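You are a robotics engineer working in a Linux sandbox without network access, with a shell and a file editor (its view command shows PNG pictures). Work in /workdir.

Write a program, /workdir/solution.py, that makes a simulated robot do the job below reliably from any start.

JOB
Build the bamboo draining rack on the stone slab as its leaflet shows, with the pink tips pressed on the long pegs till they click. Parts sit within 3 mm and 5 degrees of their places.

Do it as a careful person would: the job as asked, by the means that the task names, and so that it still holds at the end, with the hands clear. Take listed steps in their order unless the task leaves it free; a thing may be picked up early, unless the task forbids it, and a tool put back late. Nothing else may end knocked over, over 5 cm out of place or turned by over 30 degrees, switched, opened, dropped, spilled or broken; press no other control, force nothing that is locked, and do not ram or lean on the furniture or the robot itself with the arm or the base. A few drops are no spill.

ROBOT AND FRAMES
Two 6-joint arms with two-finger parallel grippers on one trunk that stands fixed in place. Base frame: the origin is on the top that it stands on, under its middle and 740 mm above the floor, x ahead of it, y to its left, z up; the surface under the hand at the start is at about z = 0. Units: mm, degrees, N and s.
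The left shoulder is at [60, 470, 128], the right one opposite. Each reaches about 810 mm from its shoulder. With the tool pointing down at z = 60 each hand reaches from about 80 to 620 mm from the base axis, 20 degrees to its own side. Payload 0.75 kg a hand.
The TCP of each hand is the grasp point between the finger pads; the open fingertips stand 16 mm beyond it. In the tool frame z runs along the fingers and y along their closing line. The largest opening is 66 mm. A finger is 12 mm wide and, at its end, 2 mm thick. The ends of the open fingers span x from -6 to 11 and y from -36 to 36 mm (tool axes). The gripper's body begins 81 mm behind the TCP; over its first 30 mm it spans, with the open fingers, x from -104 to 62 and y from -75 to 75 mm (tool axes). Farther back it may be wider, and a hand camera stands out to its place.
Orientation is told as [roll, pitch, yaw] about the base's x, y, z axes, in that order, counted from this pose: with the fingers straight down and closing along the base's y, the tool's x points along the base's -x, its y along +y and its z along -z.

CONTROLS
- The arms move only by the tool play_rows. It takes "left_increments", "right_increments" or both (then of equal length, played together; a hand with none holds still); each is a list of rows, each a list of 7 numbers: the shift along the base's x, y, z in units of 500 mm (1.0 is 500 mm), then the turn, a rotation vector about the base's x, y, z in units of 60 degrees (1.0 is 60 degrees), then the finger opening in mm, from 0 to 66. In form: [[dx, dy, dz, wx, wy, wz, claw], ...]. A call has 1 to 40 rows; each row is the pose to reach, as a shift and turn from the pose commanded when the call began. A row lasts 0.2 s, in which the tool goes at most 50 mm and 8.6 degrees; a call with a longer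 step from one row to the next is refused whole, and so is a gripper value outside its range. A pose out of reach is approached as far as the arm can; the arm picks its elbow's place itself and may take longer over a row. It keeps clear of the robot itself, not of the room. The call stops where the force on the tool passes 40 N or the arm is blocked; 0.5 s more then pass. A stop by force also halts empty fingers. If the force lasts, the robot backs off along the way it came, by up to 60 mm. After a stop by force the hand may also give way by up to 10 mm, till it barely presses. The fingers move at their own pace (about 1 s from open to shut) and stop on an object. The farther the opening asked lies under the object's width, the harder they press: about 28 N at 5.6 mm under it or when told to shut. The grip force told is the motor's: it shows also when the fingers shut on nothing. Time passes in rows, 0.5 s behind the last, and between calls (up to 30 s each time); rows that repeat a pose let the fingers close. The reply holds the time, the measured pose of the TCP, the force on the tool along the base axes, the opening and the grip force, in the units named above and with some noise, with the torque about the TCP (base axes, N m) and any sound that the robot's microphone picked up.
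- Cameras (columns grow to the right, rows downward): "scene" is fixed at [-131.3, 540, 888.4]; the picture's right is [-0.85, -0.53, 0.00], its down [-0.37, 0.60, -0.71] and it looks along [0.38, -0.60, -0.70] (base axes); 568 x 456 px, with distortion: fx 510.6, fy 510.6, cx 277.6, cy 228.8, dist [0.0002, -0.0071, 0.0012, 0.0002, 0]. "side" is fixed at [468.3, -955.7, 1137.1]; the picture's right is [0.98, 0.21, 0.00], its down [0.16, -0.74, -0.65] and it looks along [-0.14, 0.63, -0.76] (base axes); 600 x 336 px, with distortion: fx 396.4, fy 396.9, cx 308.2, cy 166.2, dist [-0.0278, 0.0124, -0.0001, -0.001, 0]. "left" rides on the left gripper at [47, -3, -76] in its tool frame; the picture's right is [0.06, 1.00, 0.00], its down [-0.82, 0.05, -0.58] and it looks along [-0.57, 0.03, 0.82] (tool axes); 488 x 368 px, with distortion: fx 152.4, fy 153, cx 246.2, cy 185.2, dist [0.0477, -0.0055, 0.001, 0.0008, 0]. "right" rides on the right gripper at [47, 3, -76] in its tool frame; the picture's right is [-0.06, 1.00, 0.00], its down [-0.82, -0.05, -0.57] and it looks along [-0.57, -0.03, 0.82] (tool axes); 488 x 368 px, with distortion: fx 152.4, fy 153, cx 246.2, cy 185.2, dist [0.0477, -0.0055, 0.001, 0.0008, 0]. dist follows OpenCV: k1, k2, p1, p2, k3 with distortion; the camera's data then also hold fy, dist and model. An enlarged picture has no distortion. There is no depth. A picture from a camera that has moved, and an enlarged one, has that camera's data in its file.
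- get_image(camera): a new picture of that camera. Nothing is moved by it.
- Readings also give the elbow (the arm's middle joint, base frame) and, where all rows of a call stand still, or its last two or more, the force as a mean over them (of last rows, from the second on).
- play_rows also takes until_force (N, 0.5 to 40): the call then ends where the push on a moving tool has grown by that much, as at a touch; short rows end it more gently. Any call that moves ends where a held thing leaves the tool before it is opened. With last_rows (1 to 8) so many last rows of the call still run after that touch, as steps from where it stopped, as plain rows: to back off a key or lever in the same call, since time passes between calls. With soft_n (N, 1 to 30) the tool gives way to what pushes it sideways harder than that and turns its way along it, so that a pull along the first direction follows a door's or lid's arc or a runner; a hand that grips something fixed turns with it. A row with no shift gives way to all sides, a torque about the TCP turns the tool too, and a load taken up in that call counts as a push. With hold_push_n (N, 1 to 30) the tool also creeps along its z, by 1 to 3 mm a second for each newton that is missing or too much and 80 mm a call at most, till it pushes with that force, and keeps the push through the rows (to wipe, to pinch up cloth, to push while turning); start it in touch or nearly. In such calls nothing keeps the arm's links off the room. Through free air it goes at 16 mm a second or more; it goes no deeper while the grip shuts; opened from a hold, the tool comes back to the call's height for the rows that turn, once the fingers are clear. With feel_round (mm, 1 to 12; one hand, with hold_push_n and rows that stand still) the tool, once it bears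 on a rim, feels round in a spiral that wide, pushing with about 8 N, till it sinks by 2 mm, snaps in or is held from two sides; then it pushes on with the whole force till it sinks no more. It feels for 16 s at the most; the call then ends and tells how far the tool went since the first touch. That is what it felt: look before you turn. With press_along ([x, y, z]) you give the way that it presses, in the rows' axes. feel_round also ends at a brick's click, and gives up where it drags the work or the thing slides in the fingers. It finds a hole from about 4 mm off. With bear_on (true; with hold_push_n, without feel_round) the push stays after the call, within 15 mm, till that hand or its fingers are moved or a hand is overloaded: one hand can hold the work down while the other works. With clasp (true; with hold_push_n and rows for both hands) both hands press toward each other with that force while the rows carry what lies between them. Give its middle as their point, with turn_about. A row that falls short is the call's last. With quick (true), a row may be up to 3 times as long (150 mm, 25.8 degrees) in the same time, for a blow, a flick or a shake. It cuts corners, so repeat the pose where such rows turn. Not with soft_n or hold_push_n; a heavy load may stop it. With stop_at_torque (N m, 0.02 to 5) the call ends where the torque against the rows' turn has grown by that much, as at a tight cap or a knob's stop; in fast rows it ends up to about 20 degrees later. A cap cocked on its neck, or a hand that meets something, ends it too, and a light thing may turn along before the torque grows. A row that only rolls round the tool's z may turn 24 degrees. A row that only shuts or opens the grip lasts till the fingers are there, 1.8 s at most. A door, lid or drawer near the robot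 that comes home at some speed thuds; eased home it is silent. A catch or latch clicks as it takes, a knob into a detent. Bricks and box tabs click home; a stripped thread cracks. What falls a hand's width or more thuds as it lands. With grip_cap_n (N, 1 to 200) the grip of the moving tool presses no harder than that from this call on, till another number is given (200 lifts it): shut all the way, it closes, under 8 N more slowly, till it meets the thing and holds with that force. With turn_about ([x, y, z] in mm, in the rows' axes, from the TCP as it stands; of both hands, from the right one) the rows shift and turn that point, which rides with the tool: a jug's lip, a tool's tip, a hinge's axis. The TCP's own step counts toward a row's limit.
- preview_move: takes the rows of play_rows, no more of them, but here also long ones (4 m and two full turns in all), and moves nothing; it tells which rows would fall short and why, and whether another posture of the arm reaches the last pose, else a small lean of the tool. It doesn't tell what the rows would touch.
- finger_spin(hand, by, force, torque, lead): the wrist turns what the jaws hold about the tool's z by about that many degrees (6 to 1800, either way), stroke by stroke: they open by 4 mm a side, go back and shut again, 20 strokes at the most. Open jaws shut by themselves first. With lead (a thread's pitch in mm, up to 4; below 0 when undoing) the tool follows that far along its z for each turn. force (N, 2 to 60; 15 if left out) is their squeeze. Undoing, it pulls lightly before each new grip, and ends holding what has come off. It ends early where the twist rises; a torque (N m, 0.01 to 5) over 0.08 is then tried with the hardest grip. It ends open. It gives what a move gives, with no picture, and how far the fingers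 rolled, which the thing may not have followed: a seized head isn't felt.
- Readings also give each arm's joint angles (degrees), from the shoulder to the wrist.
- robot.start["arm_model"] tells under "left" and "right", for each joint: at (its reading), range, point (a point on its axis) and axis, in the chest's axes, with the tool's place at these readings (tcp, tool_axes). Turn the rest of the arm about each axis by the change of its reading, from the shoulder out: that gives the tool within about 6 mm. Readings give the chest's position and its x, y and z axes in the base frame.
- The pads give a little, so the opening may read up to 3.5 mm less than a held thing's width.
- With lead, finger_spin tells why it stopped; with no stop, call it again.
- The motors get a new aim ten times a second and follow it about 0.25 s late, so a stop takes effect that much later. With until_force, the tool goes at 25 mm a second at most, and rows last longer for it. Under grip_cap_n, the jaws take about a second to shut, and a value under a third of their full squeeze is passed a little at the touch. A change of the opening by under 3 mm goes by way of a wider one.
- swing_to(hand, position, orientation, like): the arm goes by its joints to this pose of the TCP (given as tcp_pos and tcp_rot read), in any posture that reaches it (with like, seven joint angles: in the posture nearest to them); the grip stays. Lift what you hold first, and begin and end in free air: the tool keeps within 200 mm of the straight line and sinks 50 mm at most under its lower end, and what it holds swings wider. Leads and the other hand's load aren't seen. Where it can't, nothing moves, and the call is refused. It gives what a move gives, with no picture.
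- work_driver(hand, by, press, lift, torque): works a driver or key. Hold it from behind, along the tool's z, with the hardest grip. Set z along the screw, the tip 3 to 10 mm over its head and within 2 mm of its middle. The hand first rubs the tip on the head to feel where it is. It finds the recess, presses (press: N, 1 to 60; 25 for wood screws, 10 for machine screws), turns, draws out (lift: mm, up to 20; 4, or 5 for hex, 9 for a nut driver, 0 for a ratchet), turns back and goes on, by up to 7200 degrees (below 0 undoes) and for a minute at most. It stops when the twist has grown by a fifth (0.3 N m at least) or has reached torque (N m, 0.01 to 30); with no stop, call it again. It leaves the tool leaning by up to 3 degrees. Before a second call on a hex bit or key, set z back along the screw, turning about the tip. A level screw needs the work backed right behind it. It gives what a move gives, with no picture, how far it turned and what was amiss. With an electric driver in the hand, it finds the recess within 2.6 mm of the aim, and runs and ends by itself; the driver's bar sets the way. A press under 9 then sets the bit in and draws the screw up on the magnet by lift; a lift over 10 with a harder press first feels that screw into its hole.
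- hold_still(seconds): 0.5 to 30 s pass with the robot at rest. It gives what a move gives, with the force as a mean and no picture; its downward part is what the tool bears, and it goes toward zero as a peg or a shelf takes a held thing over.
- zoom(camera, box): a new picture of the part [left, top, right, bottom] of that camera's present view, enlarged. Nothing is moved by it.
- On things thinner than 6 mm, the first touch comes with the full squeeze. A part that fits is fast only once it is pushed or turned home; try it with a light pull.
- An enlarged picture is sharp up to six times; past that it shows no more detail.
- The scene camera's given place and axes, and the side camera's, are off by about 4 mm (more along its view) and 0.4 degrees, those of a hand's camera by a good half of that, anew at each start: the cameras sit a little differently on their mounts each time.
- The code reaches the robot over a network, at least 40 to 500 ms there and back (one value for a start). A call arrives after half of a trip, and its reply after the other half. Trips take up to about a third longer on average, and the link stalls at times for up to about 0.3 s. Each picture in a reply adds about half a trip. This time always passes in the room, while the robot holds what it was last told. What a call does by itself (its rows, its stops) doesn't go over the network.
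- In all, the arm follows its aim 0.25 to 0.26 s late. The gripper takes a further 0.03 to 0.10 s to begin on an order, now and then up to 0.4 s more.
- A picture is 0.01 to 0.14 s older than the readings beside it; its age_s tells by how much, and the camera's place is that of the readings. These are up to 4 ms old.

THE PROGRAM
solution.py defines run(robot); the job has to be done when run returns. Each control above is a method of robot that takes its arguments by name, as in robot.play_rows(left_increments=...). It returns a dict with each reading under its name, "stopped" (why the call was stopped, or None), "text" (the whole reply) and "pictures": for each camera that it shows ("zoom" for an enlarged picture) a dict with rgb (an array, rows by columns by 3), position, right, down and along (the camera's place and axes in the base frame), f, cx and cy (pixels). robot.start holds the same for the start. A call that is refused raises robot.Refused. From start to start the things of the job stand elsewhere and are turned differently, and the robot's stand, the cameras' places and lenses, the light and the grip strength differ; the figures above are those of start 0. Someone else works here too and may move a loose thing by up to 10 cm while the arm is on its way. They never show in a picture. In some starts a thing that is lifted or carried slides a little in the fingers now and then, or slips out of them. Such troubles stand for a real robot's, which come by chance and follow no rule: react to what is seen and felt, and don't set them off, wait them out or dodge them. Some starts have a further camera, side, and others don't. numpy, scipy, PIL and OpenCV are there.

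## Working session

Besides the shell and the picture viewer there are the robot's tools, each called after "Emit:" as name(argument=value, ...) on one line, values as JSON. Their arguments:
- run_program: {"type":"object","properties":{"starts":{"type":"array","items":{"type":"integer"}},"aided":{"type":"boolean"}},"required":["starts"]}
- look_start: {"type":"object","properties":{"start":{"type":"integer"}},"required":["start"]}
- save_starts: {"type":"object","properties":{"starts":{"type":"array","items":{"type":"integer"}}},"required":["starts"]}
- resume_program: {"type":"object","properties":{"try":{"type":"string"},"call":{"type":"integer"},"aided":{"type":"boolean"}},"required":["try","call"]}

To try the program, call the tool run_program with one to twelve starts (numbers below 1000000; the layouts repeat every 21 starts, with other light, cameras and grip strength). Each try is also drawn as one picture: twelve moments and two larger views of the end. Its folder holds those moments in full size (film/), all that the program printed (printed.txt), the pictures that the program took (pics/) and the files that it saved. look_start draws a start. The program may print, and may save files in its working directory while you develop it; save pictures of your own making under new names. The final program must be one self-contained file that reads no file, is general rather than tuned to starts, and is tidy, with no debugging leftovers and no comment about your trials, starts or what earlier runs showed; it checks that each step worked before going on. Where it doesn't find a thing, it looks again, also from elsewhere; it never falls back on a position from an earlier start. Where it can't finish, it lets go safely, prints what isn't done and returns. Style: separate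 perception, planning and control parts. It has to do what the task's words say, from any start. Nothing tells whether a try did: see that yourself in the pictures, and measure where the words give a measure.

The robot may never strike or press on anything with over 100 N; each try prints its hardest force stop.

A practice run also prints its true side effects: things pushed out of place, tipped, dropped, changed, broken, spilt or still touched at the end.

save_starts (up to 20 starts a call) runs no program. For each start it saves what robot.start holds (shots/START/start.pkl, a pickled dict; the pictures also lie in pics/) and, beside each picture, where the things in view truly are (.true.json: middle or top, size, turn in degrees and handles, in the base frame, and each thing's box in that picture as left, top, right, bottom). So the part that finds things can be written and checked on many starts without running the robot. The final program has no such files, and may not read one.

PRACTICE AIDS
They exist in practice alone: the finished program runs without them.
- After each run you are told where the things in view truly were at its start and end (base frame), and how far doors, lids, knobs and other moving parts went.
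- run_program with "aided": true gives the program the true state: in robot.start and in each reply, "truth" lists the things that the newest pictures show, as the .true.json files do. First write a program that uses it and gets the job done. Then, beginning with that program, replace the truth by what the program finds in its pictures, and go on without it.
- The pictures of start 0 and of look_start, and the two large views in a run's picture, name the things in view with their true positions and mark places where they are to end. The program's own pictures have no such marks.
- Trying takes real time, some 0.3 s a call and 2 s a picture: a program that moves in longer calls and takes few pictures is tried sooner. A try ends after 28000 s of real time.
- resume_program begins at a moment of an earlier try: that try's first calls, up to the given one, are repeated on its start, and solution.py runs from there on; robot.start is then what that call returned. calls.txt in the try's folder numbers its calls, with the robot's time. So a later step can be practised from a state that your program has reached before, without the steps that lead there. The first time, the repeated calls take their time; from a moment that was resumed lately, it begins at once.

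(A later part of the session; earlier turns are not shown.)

```bash
cd /workdir; cat src/55_find.py src/57_scene.py src/58_seats.py src/60_room.py
```

```text
# ======================================================================== perception: finding things

CELL, CORNER, CELLS = 3.0, np.array([-240.0, -780.0]), (360, 522)
LEAFLET_SLOPE = 1.5
GRID = np.moveaxis(np.mgrid[:CELLS[0], :CELLS[1]], 0, -1) * CELL + CORNER


def cells_of(points):
    index = np.clip(np.rint((points[..., :2] - CORNER) / CELL).astype(int), 0, np.array(CELLS) - 1)
    return index[..., 0], index[..., 1]


def ramp(value, start, end):
    return np.clip((value - start) / (end - start), 0, 1)


def disc(radius):
    return cv2.getStructuringElement(cv2.MORPH_ELLIPSE, (2 * int(radius) + 1,) * 2)


def box_points(low, high, step):
    """Points on the faces of a box."""
    axes = [np.linspace(a, b, int(np.ceil((b - a) / step)) + 1) for a, b in zip(low, high)]
    grid = np.stack(np.meshgrid(*axes), -1).reshape(-1, 3)
    return grid[np.any(((grid == low) | (grid == high)) & (np.array(high) > low), 1)]


def column(x, y, radius, low, high):
    angles = np.arange(12) * 30 * DEG
    return np.array([(x + radius * np.cos(a), y + radius * np.sin(a), z) for a in angles for z in (low, high)])


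def solids_of(thing):
    """A thing as convex pieces, each given by its corners in the base frame."""
    pieces = [box_points(low, high, 1e3) for low, high in thing.shape.boxes]
    pieces += [column(x, y, max(r0, r1), z0, z1) for x, y, r0, z0, r1, z1, _ in thing.shape.cones]
    return [carry(thing.pose(), piece) for piece in pieces]


class View:
    """A picture kept with its eye, and sorted into materials by its hues against the table's."""

    def __init__(self, eye, picture, table=None):
        self.eye, self.picture, self.stance = eye, picture, eye.stance()
        self.table = self.table_tone() if table is None else table
        level, warm, green = np.moveaxis(picture.tones - self.table, -1, 0)
        plain = ramp(np.abs(green), 0.07, 0.04)
        self.level = np.where(warm < 0.25, level, np.nan)
        self.materials = {
            TABLE: ramp(np.abs(warm), 0.065, 0.045) * plain * ramp(level, -0.4, -0.3),
            STONE: ramp(np.abs(warm), 0.12, 0.07) * plain * ramp(level, -0.6, -0.45),
            BAMBOO: ramp(warm, 0.25, 0.45) * ramp(warm, 1.25, 1.1) * ramp(green, -0.03, 0.02) * ramp(green, 0.35, 0.25),
            PINK: ramp(warm, 0.08, 0.18) * ramp(warm, 0.75, 0.6) * ramp(green + 0.15 * warm, -0.005, -0.04) * ramp(level, -0.5, -0.35),
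            WHITE: ramp(warm, 0.035, 0.075) * ramp(warm, 0.35, 0.25) * plain * ramp(level, -0.6, -0.45),
            GREEN: ramp(level, -0.12, -0.24) * ramp(green - 0.15 * warm, 0.02, 0.06) * ramp(np.abs(warm), 0.3, 0.15)}

    def table_tone(self):
        """The table is the coolest of the large, light surfaces."""
        picture = self.picture
        spots = np.mgrid[0:560:8, -480:480:8, 0:1].reshape(3, -1).T
        pixels, shown = self.pixels(spots)
        pixels = np.rint(pixels[shown]).astype(int)
        tones = picture.tones[pixels[:, 1], pixels[:, 0]] if shown.sum() > 60 else picture.tones[picture.hidden == 0]
        tones = tones[tones[:, 0] > np.percentile(tones[:, 0], 70) - 0.3]
        return np.median(tones[np.abs(tones[:, 1] - np.percentile(tones[:, 1], 30)) < 0.03], 0)

    def camera(self):
        return self.eye.camera_at(self.stance)

    def pixels(self, points):
        seen = carry(inverse(self.camera()), points)
        pixels = self.picture.project(seen)
        return pixels, self.picture.shows(pixels) & (seen[..., 2] > 10)

    def layer(self, image, height):
        """An image laid on a level plane over the grid; NaN where it shows that plane badly or not at all."""
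        points = np.dstack([GRID, np.full(CELLS, height)])
        pixels, shown = self.pixels(points)
        sight = self.camera()[:3, 3] - points
        distance = np.linalg.norm(sight, axis=-1)
        shown &= (sight[..., 2] > 0.45 * distance) & (distance < 4.2 * self.picture.focal[0])
        return np.where(shown, Picture.sample(image.astype(np.float32), pixels), np.nan)

    def silhouettes(self, things):
        """Where known things are in the picture: the distance to their far side, and where their material shows."""
        camera, depth = self.camera(), np.zeros(self.picture.hidden.shape, np.float32)
        borne_out = np.zeros(depth.shape, np.uint8)
        for thing in things:
            own = np.zeros_like(depth)
            for solid in solids_of(thing):
                seen = carry(inverse(camera), solid)
                if seen[:, 2].min() > 10:
                    outline = np.rint(np.clip(self.picture.project(seen), -3000, 3000)).astype(np.int32)
                    cv2.fillConvexPoly(own, cv2.convexHull(outline), float(np.linalg.norm(seen, axis=1).max() + 20))
            borne_out |= (own > 0) & (self.materials[thing.shape.material] > 0.4)
            depth = np.maximum(depth, own)
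        return cv2.dilate(depth, disc(4)), cv2.dilate(borne_out, disc(4))

    def agreement(self, things, thing):
        """The share of a thing's pixels that have its material, and how like its expected shading they are."""
        camera, picture = self.camera(), self.picture
        corners = self.pixels(carry(thing.pose(), box_points(thing.shape.low, thing.shape.high, 40)))[0]
        low, high = np.clip(corners.min(0), 0, picture.size - 1), np.clip(corners.max(0), 0, picture.size - 1)
        step = max(1, np.sqrt(np.prod(high - low) / 5000))
        pixels = np.rint(np.mgrid[low[0]:high[0] + 0.1:step, low[1]:high[1] + 0.1:step].reshape(2, -1).T).astype(int)
        rays = picture.rays(pixels) @ camera[:3, :3].T
        _, owner, _, tones = trace([(other.shape, other.pose()) for other in things], camera[:3, 3], rays)
        own = (owner == things.index(thing)) & picture.shows(pixels)
        if own.sum() < 12:
            return None
        x, y = pixels[own].T
        expected, actual = (level - level.mean() for level in (tones[own, 0], picture.tones[y, x, 0]))
        return self.materials[thing.shape.material][y, x].mean(), float(unit(expected) @ unit(actual))


def known_mean(values, axis, default):
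    """The mean of the values that aren't NaN, and their share."""
    known = np.isfinite(values)
    count = known.sum(axis)
    return np.where(count > 0, np.where(known, values, 0).sum(axis) / np.maximum(count, 1), default), known.mean(axis)


def fused(views, pick, height):
    return known_mean(np.array([view.layer(pick(view), height) for view in views]), 0, np.nan)[0]


def peaks(scores, spots, least, apart, most=8):
    """Indices of the best scores, no two of whose spots lie close together."""
    found = []
    for index in np.argsort(-scores)[:2000]:
        if scores[index] < least or len(found) == most:
            break
        if all(np.linalg.norm(spots[index] - spots[other]) > apart for other in found):
            found.append(index)
    return found


def patch(xs, ys):
    return np.array([(x, y) for x in xs for y in ys], float)


def sweep(layer, spots, groups, step):
    """For each yaw in steps of degrees, the layer's values at each group of points laid on each spot."""
    flat_layer, origin = np.pad(layer, 60, constant_values=np.nan).astype(np.float32), np.array(cells_of(spots)).T + 60
    for yaw in np.arange(0, 180, step) * DEG:
        offsets = [np.rint(group @ turn(UP * yaw)[:2, :2].T / CELL).astype(int) @ (flat_layer.shape[1], 1) for group in groups]
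        yield yaw, [flat_layer.ravel()[(origin @ (flat_layer.shape[1], 1))[:, None] + offset] for offset in offsets]


def best_poses(results, spots, least, apart):
    yaws, scores = (np.array(values) for values in zip(*results))
    return [flat(*spots[i], 0, yaws[scores[:, i].argmax()]) for i in peaks(scores.max(0), spots, least, apart)]


def find_blocks(views, region, material, length, width, height, hole=0.0):
    """Likely poses of a block of one material."""
    def shade(view):
        return np.where(view.materials[BAMBOO] > 0.3, np.nan, view.materials[GREEN]) if material == GREEN else view.materials[material]

    layer = fused(views, shade, 0.7 * height)
    near = cv2.dilate((layer > 0.6).astype(np.uint8), disc(hole / CELL + 2 * (hole > 0))) > 0
    spots = GRID[::2, ::2][(near & region)[::2, ::2]]
    if not len(spots):
        return []
    along, across = np.linspace(-1, 1, 13) * (length / 2 - 7), np.linspace(-1, 1, 2 + 2 * (width > 30)) * max(width / 2 - 7, 2)
    inner, gap = patch(along, across), 6 + 0.35 * height
    groups = [inner[np.linalg.norm(inner, axis=1) >= hole + 3 * (hole > 0)]]
    groups += [patch(side * (length / 2 + gap + np.array([0, 4])), across) for side in (-1, 1)]
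    groups += [patch(along, [side * (width / 2 + gap)]) for side in (-1, 1)] + [patch((-7, 7), (-7, 7))]
    results = []
    for yaw, values in sweep(layer, spots, groups, 3 if length > 200 else 5):
        inside, seen = known_mean(values[0], 1, 0)
        outside = [known_mean(group, 1, 0.3 if material == GREEN else 1)[0] for group in values[1:]]
        spill = 0.5 * np.maximum(outside[0], outside[1]) + 0.25 * (outside[2] + outside[3]) + 0.4 * outside[4] * (hole > 0)
        results.append((yaw, inside - spill - 0.8 * np.maximum((0.6 if material == GREEN else 0.95) - seen, 0)))
    return best_poses(results, spots, 0.55, 22)


def find_slabs(views, region):
    """Likely poses of a rectangle that is darker than the table all round."""
    layer = fused(views, lambda view: view.level, SLAB_TOP)
    stony = cv2.blur(np.nan_to_num(fused(views, lambda view: view.materials[STONE], SLAB_TOP), nan=0.7), (41, 41))
    spots = GRID[::3, ::3][((stony > 0.45) & region & np.isfinite(layer))[::3, ::3]]
    if not len(spots):
        return []
    groups = [group for side in (-1, 1) for gap in (-9, 14)
              for group in (patch(np.linspace(-140, 140, 7), [side * (80 + gap)]), patch([side * (160 + gap)], np.linspace(-60, 60, 4)))]
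    results = []
    for yaw, values in sweep(layer, spots, groups, 5):
        steps = [values[i + 2] - values[i] for i in (0, 1, 4, 5)]
        sides = np.array([np.nan_to_num(np.where(step > 0.42, 0, np.clip(step / 0.1, -1, 1)), nan=0.3).mean(1) for step in steps])
        results.append((yaw, 0.6 * sides.mean(0) + 0.4 * sides.min(0)))
    return best_poses(results, spots, 0.4, 40)[:3]


def smoothed(layer, radius):
    kernel = disc(radius / CELL).astype(np.float32)
    return cv2.filter2D(np.nan_to_num(layer).astype(np.float32), -1, kernel / kernel.sum())


def find_tips(views, region):
    layer = fused(views, lambda view: view.materials[PINK], TIP_HEIGHT / 2)
    scores = (1.4 * smoothed(layer, 7) - 1.5 * smoothed(layer, 27))[region]
    return [flat(*GRID[region][i]) for i in peaks(scores, GRID[region], 0.45, 15)]


def find_cups(views, region):
    layers = [fused(views, lambda view: view.materials[WHITE], height) for height in (15, 55, 100)]
    inner = np.array([smoothed(layer, CUP_RADIUS - 2) for layer in layers])
    outer = np.array([smoothed(layer, 2.5 * CUP_RADIUS) for layer in layers])
    scores = (0.5 * (inner.min(0) + inner.mean(0)) - 0.8 * outer.mean(0))[region]
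    return [flat(*GRID[region][i]) for i in peaks(scores, GRID[region], 0.15, 25, 6)]


def find(kind, views, region):
    """Likely poses, best first, of a kind of thing that stands on the table within a region of the grid."""
    if kind in ("slab", "tip", "cup"):
        return {"slab": find_slabs, "tip": find_tips, "cup": find_cups}[kind](views, region)
    shape = SHAPES[kind]
    length, width, _ = shape.high - shape.low
    return find_blocks(views, region, shape.material, length, width, shape.boxes[:, 1, 2].max(), 22.4 * (kind == "plate"))


def carve(views, things):
    """The height of what is neither table nor a known thing: space that no view sees through."""
    levels = np.r_[8:100:12, 110:290:20]
    points = np.stack(np.broadcast_arrays(*np.moveaxis(GRID[1::3, 1::3, None], -1, 0), levels), -1).reshape(-1, len(levels), 3)
    free, blocked = np.zeros(points.shape[:2], bool), np.zeros(points.shape[:2], bool)
    for view in views:
        depth, borne_out = view.silhouettes(things)
        bare = cv2.medianBlur((view.materials[TABLE] > 0.5).astype(np.uint8), 3)
        bare = cv2.erode(cv2.morphologyEx(borne_out | bare, cv2.MORPH_OPEN, disc(4)), disc(1))
        pixels, shown = view.pixels(points)
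        x, y = np.moveaxis(np.clip(np.rint(pixels), 0, view.picture.size - 1).astype(int), -1, 0)
        behind = (depth[y, x] > 0) & (np.linalg.norm(points - view.camera()[:3, 3], axis=-1) > depth[y, x])
        free |= shown & (bare[y, x] > 0) & ~behind
        blocked |= shown & (bare[y, x] == 0) & (depth[y, x] == 0)
    standing = np.logical_and.accumulate(blocked & ~free, axis=1).sum(1)
    heights = np.r_[0, levels + np.gradient(levels) / 2][standing].reshape(CELLS[0] // 3, -1)
    return lean_leaflets(np.kron(heights, np.ones((3, 3))), views)


def lean_leaflets(heights, views):
    """Views from the front can't see through the space over a sheet that leans back; this clears it."""
    paper = smoothed(fused(views, lambda view: view.materials[WHITE], 10), 75) > 0.3
    solid = cv2.morphologyEx((heights > 0).astype(np.uint8), cv2.MORPH_CLOSE, np.ones((1, 13), np.uint8))
    solid &= cv2.dilate(paper.astype(np.uint8), disc(45 / CELL))
    sheet = cv2.morphologyEx(solid, cv2.MORPH_OPEN, np.ones((25, 45), np.uint8))
    sheet = (cv2.dilate(sheet, np.ones((13, 7), np.uint8)) & solid) > 0
    count = np.cumsum(sheet, 0)
    behind = (count - np.maximum.accumulate(np.where(sheet, 0, count), 0)) * CELL
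    return np.where(sheet, np.minimum(10 + LEAFLET_SLOPE * behind, 260), heights).astype(np.float32)

# ======================================================================== perception: the scene

COUNTS = {"slab": 1, "rail": 2, "plate": 1, "bar": 4, "holder": 1, "cup": 1, "tip": 4}
LARGE, SMALL = ("slab", "rail", "plate", "bar", "holder"), ("cup", "tip")
NOWHERE = flat(-3000, 0, 0, -np.pi / 2)
WORKTOP = np.all((GRID > (-50, -640)) & (GRID < (740, 560)), -1)


def around(frame, radius):
    """Points that span a patch round a pose."""
    return frame[:3, 3] + radius * np.vstack([np.eye(3)[:2], -np.eye(3)[:2]])


def sliding(kind, shift, angle):
    """The doubt of a thing that may have slid and turned on the table."""
    return spread((shift, shift, 0.01), (0.01, 0.01, 0.01 if HOLDS.get(kind, HOLDS["bar"]).symmetry > 2 else angle))


class Scene:
    """What is known of the table, and the ways to learn more."""

    def __init__(self, belief):
        self.belief, self.clutter = belief, np.zeros(CELLS, np.float32)

    def of_kind(self, kind):
        return [thing for thing in self.belief.things if thing.kind == kind]

    def loose(self, kind):
        return [thing for thing in self.of_kind(kind) if not thing.built]

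    def family(self, root):
        """A thing with all that stands on it."""
        return [root] + [member for thing in self.belief.things if thing.parent is root for member in self.family(thing)]

    def missing(self, kinds):
        return [kind for kind in kinds if len(self.of_kind(kind)) < COUNTS[kind]]

    def look(self, eye, points=None):
        """Fits one picture, enlarged round the points if any are given; returns the support of the things in it."""
        picture = eye.shot(None if points is None else eye.box_round(points, 3))
        return eye.observe(picture, self.belief.things)

    def view(self, eye, picture=None):
        """Fits a whole picture and keeps it for finding things."""
        picture = picture or eye.shot()
        eye.observe(picture, self.belief.things)
        return View(eye, picture)

    def close_view(self, view, frame):
        """An enlarged view of a spot, taken from where the given view was."""
        eye = view.eye
        return View(eye, eye.shot(eye.box_round(carry(frame, box_points((-35, -35, 0), (35, 35, 110), 200)), 5)), view.table)

    def create(self, kind):
        """A new thing, not yet placed; a holder comes with its pegs."""
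        thing = self.belief.add(Thing(kind, NOWHERE), np.zeros(6))
        if kind == "holder":
            for peg, y in (("long peg", HOLDER_ROWS), ("short peg", -HOLDER_ROWS)):
                for x in (np.arange(4) - 1.5) * HOLDER_PITCH:
                    self.belief.add(Thing(peg, flat(x, y, HOLDER_FLOOR), thing), spread((0.7, 0.7, 0.1), (0.8, 0.8, 0.01)))
        return thing

    def taken(self, frame, root):
        """Whether another thing stands where this one is proposed."""
        for other in self.belief.things:
            if other.parent is None and other is not root:
                inside = carry(inverse(other.pose()), frame[:3, 3])[:2]
                if np.all(np.abs(inside) < other.shape.high[:2] + 4) and (other.kind != "slab" or root.kind == "holder"):
                    return True
        return False

    def merit(self, root, frame, views):
        """Puts a thing at a pose and fits it to the views that show it best; returns how well they bear it out."""
        self.belief.put(root, None, frame, sliding(root.kind, 60, 15))
        family, marks = self.family(root), []

        def showing(view):
            pixels, shown = view.pixels(carry(frame, box_points(root.shape.low, root.shape.high, 25)))
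            return shown.mean() ** 4 * view.picture.focal[0] / np.linalg.norm(view.camera()[:3, 3] - frame[:3, 3])

        for rank, view in enumerate(sorted(views, key=showing, reverse=True)[:3]):
            with view.eye.back_at(view.stance):
                if rank == 0:
                    self.belief.tie(root, view.eye.node, 6, 3)
                support = view.eye.observe(view.picture, family)
            matches = {thing: view.agreement(self.belief.things, thing) for thing in support}
            if matches.get(root):
                values = [support[thing] * min(1, match[0] / 0.8) for thing, match in matches.items() if match]
                marks.append(((support[root] * min(1, matches[root][0] / 0.8) + np.mean(values)) / 2, matches[root][1]))
        return np.mean(marks, 0) if marks else np.zeros(2)

    def locate(self, root, frames, views_of):
        """Tries likely poses for a thing, either way round if that matters; True once one is borne out."""
        while frames:
            frame, trials = frames.pop(0), []
            if self.taken(frame, root):
                continue
            views = views_of(frame)
            before = self.belief.snapshot()
            as_before = np.pi * (frame[:3, 0] @ root.pose()[:3, 0] < 0)
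            for spin in (0, np.pi) if root.kind in ("rail", "holder") else (as_before,):
                merit, shading = self.merit(root, frame @ flat(0, 0, 0, spin), views)
                trials.append((merit + 0.5 * shading * (root.kind == "rail"), merit, self.belief.snapshot()))
                self.belief.restore(before)
            _, merit, state = max(trials, key=lambda trial: trial[0])
            if merit > 0.55:
                self.belief.restore(state)
                return True
        return False

    def discover(self, kinds, views, views_of=None):
        """Adds the things of these kinds that the views show and that aren't known yet."""
        for kind in self.missing(kinds):
            frames = find(kind, views, WORKTOP)
            while frames and self.missing([kind]):
                thing = self.create(kind)
                if not self.locate(thing, frames, views_of or (lambda frame: views)):
                    for member in self.family(thing):
                        self.belief.remove(member)

    def review(self, views):
        """With the cameras now calibrated by first guesses, finds the large things anew in all views together."""
        for thing in list(self.belief.things):
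            self.belief.remove(thing)
        self.belief.cov *= 2
        self.discover(LARGE, views)

# ======================================================================== planning: the leaflet

ORDER = ("rail", "bar", "plate", "long peg", "tip", "short peg", "cup")
TIP_SEAT = LONG_PEG - SPIGOT + 1.2


class Seat:
    """Where a part belongs, as a pose on another thing or on the table, and how deep it goes in after its first touch."""

    def __init__(self, kind, base, frame, depth):
        self.kind, self.base, self.frame, self.depth, self.part = kind, base, frame, depth, None
        reach = {"rail": PIN_X, "bar": GAUGE, "plate": GAUGE}.get(kind, 0)
        self.keys = np.array([(-reach, 0, 0), (reach, 0, 0)])

    def pose(self):
        return self.frame if self.base is None else self.base.pose() @ self.frame

    def spun(self, spin):
        return Seat(self.kind, self.base, self.frame @ flat(0, 0, 0, spin), self.depth)

    def miss(self, thing):
        """How far the part's mating points lie beside and above their places."""
        off = carry(inverse(self.pose()) @ thing.pose(), self.keys) - self.keys
        return np.linalg.norm(off[:, :2], axis=1).max(), off[:, 2].max()


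def seats_for(kind, scene):
    slab, rail_top = scene.of_kind("slab")[0], SLAB_TOP + RAIL_HEIGHT
    bar_foot = SLAB_TOP + NOTCH_FLOOR - BAR_LAP
    if kind == "rail":
        return [Seat(kind, slab, flat(0, y, SLAB_TOP), PIN_HEIGHT) for y in (-GAUGE, GAUGE)]
    if kind == "bar":
        return [Seat(kind, slab, flat(x, 0, bar_foot, np.pi / 2), rail_top - bar_foot) for x in NOTCHES]
    if kind == "plate":
        return [Seat(kind, slab, flat(DOWEL_X, 0, rail_top, np.pi / 2), DOWEL_HEIGHT)]
    if kind == "tip":
        return [Seat(kind, peg, flat(0, 0, TIP_SEAT), LONG_PEG - TIP_SEAT) for peg in scene.of_kind("long peg") if peg.built]
    if kind == "cup":
        return [Seat(kind, slab, flat(DOWEL_X, 0, SLAB_TOP), RAIL_HEIGHT + PLATE_HEIGHT)]
    return [Seat(kind, slab, flat(x, y, PEG_FOOT), bar_foot + BAR_HEIGHT - PEG_FOOT)
            for x in (NOTCHES[:2] if kind == "long peg" else NOTCHES[2:]) for y in (-GAUGE, GAUGE)]

# ======================================================================== planning: room to move

def finger_points():
    """One finger in slices, in tool axes, with y counted from its pad."""
    levels, slices = (-81, -57, -42, FINGERTIP_Z), []
    bounds = ((-27.5, -27.5, -22, -1), (7, 7, 5.8, 0), (24, 24, 24.5, 9), (42, 32.5, 31.5, 2))
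    for z in (FINGERTIP_Z, 8, 0, -10, -20, -31, -42, -57, -70):
        x0, y0, x1, y1 = (np.interp(z, levels, bound) for bound in bounds)
        slices.append(box_points((x0, y0, z), (x1, y1, z), 8))
    return np.vstack(slices)


HIGHEST = 330.0
FINGER_POINTS = finger_points()
BODY_POINTS = np.vstack([box_points((-33, -78, -102), (35, 78, -76), 13), box_points((-106, -25, -130), (-33, 25, -81), 17),
                         box_points((35, -12, -92), (64, 12, -69), 12), box_points((-42, -42, -230), (40, 42, -125), 28)])


def gripper_points(opening):
    finger = FINGER_POINTS + (0, opening / 2, 0)
    return np.vstack([finger, finger * (1, -1, 1), BODY_POINTS])


def raised(frame, height):
    return pose(UP * height) @ frame


class Terrain:
    """The height of everything on the table, on a grid, grown sideways by several margins."""

    MARGINS, WEIGHTS = (3, 6, 9, 15, 24), np.array([20, 5, 2, 0.7, 0.3])

    def __init__(self, solids, clutter):
        height = np.zeros(CELLS, np.float32)
        for corners in sorted(solids, key=lambda corners: corners[:, 2].max()):
            outline = np.rint(16 * (corners[:, 1::-1] - CORNER[::-1]) / CELL).astype(np.int32)
            cv2.fillConvexPoly(height, cv2.convexHull(outline), float(corners[:, 2].max()), cv2.LINE_8, 4)
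        height = np.maximum(height, clutter)
        self.grown = np.array([cv2.dilate(height, disc(margin / CELL)) for margin in self.MARGINS])

    def depths(self, points):
        """For each margin, how far the lowest of the points lies under the terrain."""
        rows, columns = cells_of(points)
        return np.max(self.grown[:, rows, columns] - points[:, 2], 1)

    def crowding(self, points):
        """Nought where the points have room, more as they come near things or into them."""
        return float(self.WEIGHTS @ np.clip(self.depths(points) / 12, 0, 3))

    def lift(self, points):
        """How far the points have to rise to pass well over everything."""
        return float(self.depths(points)[-1]) + 16


def route(arm, terrain, points, goal):
    """True tool poses to a goal: straight up, across above everything, straight down."""
    start = arm.tool()
    first, last = arm.joints_for(start), arm.joints_for(goal)
    sweep = np.linalg.norm(carry(goal, points) - carry(start, points), axis=1).max()
    count = int(max(sweep / 36, np.abs(last - first).max() / (7 * DEG))) + 1
    tools = [start] + [arm.tool_at(first + (last - first) * i / count) for i in range(1, count)] + [goal]
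    for _ in range(2):
        level = min(max(tool[2, 3] + terrain.lift(carry(tool, points)) for tool in tools), HIGHEST)
        tools = [arm.chain.within_reach(raised(tool, max(level - tool[2, 3], 0))) for tool in tools]
    return rise(arm, start, tools[0][2, 3]) + tools + rise(arm, goal, tools[-1][2, 3])[::-1] + [goal]


def rise(arm, tool, level):
    """Poses from just above the tool's up to a level, in steps that start gently."""
    height = level - tool[2, 3]
    steps = [step for step in (6, 16, 32, 55, 85, 120, 160, 200, 240, 280) if step < height] + [height] * int(height > 3)
    return [arm.chain.within_reach(raised(tool, step)) for step in steps]
```

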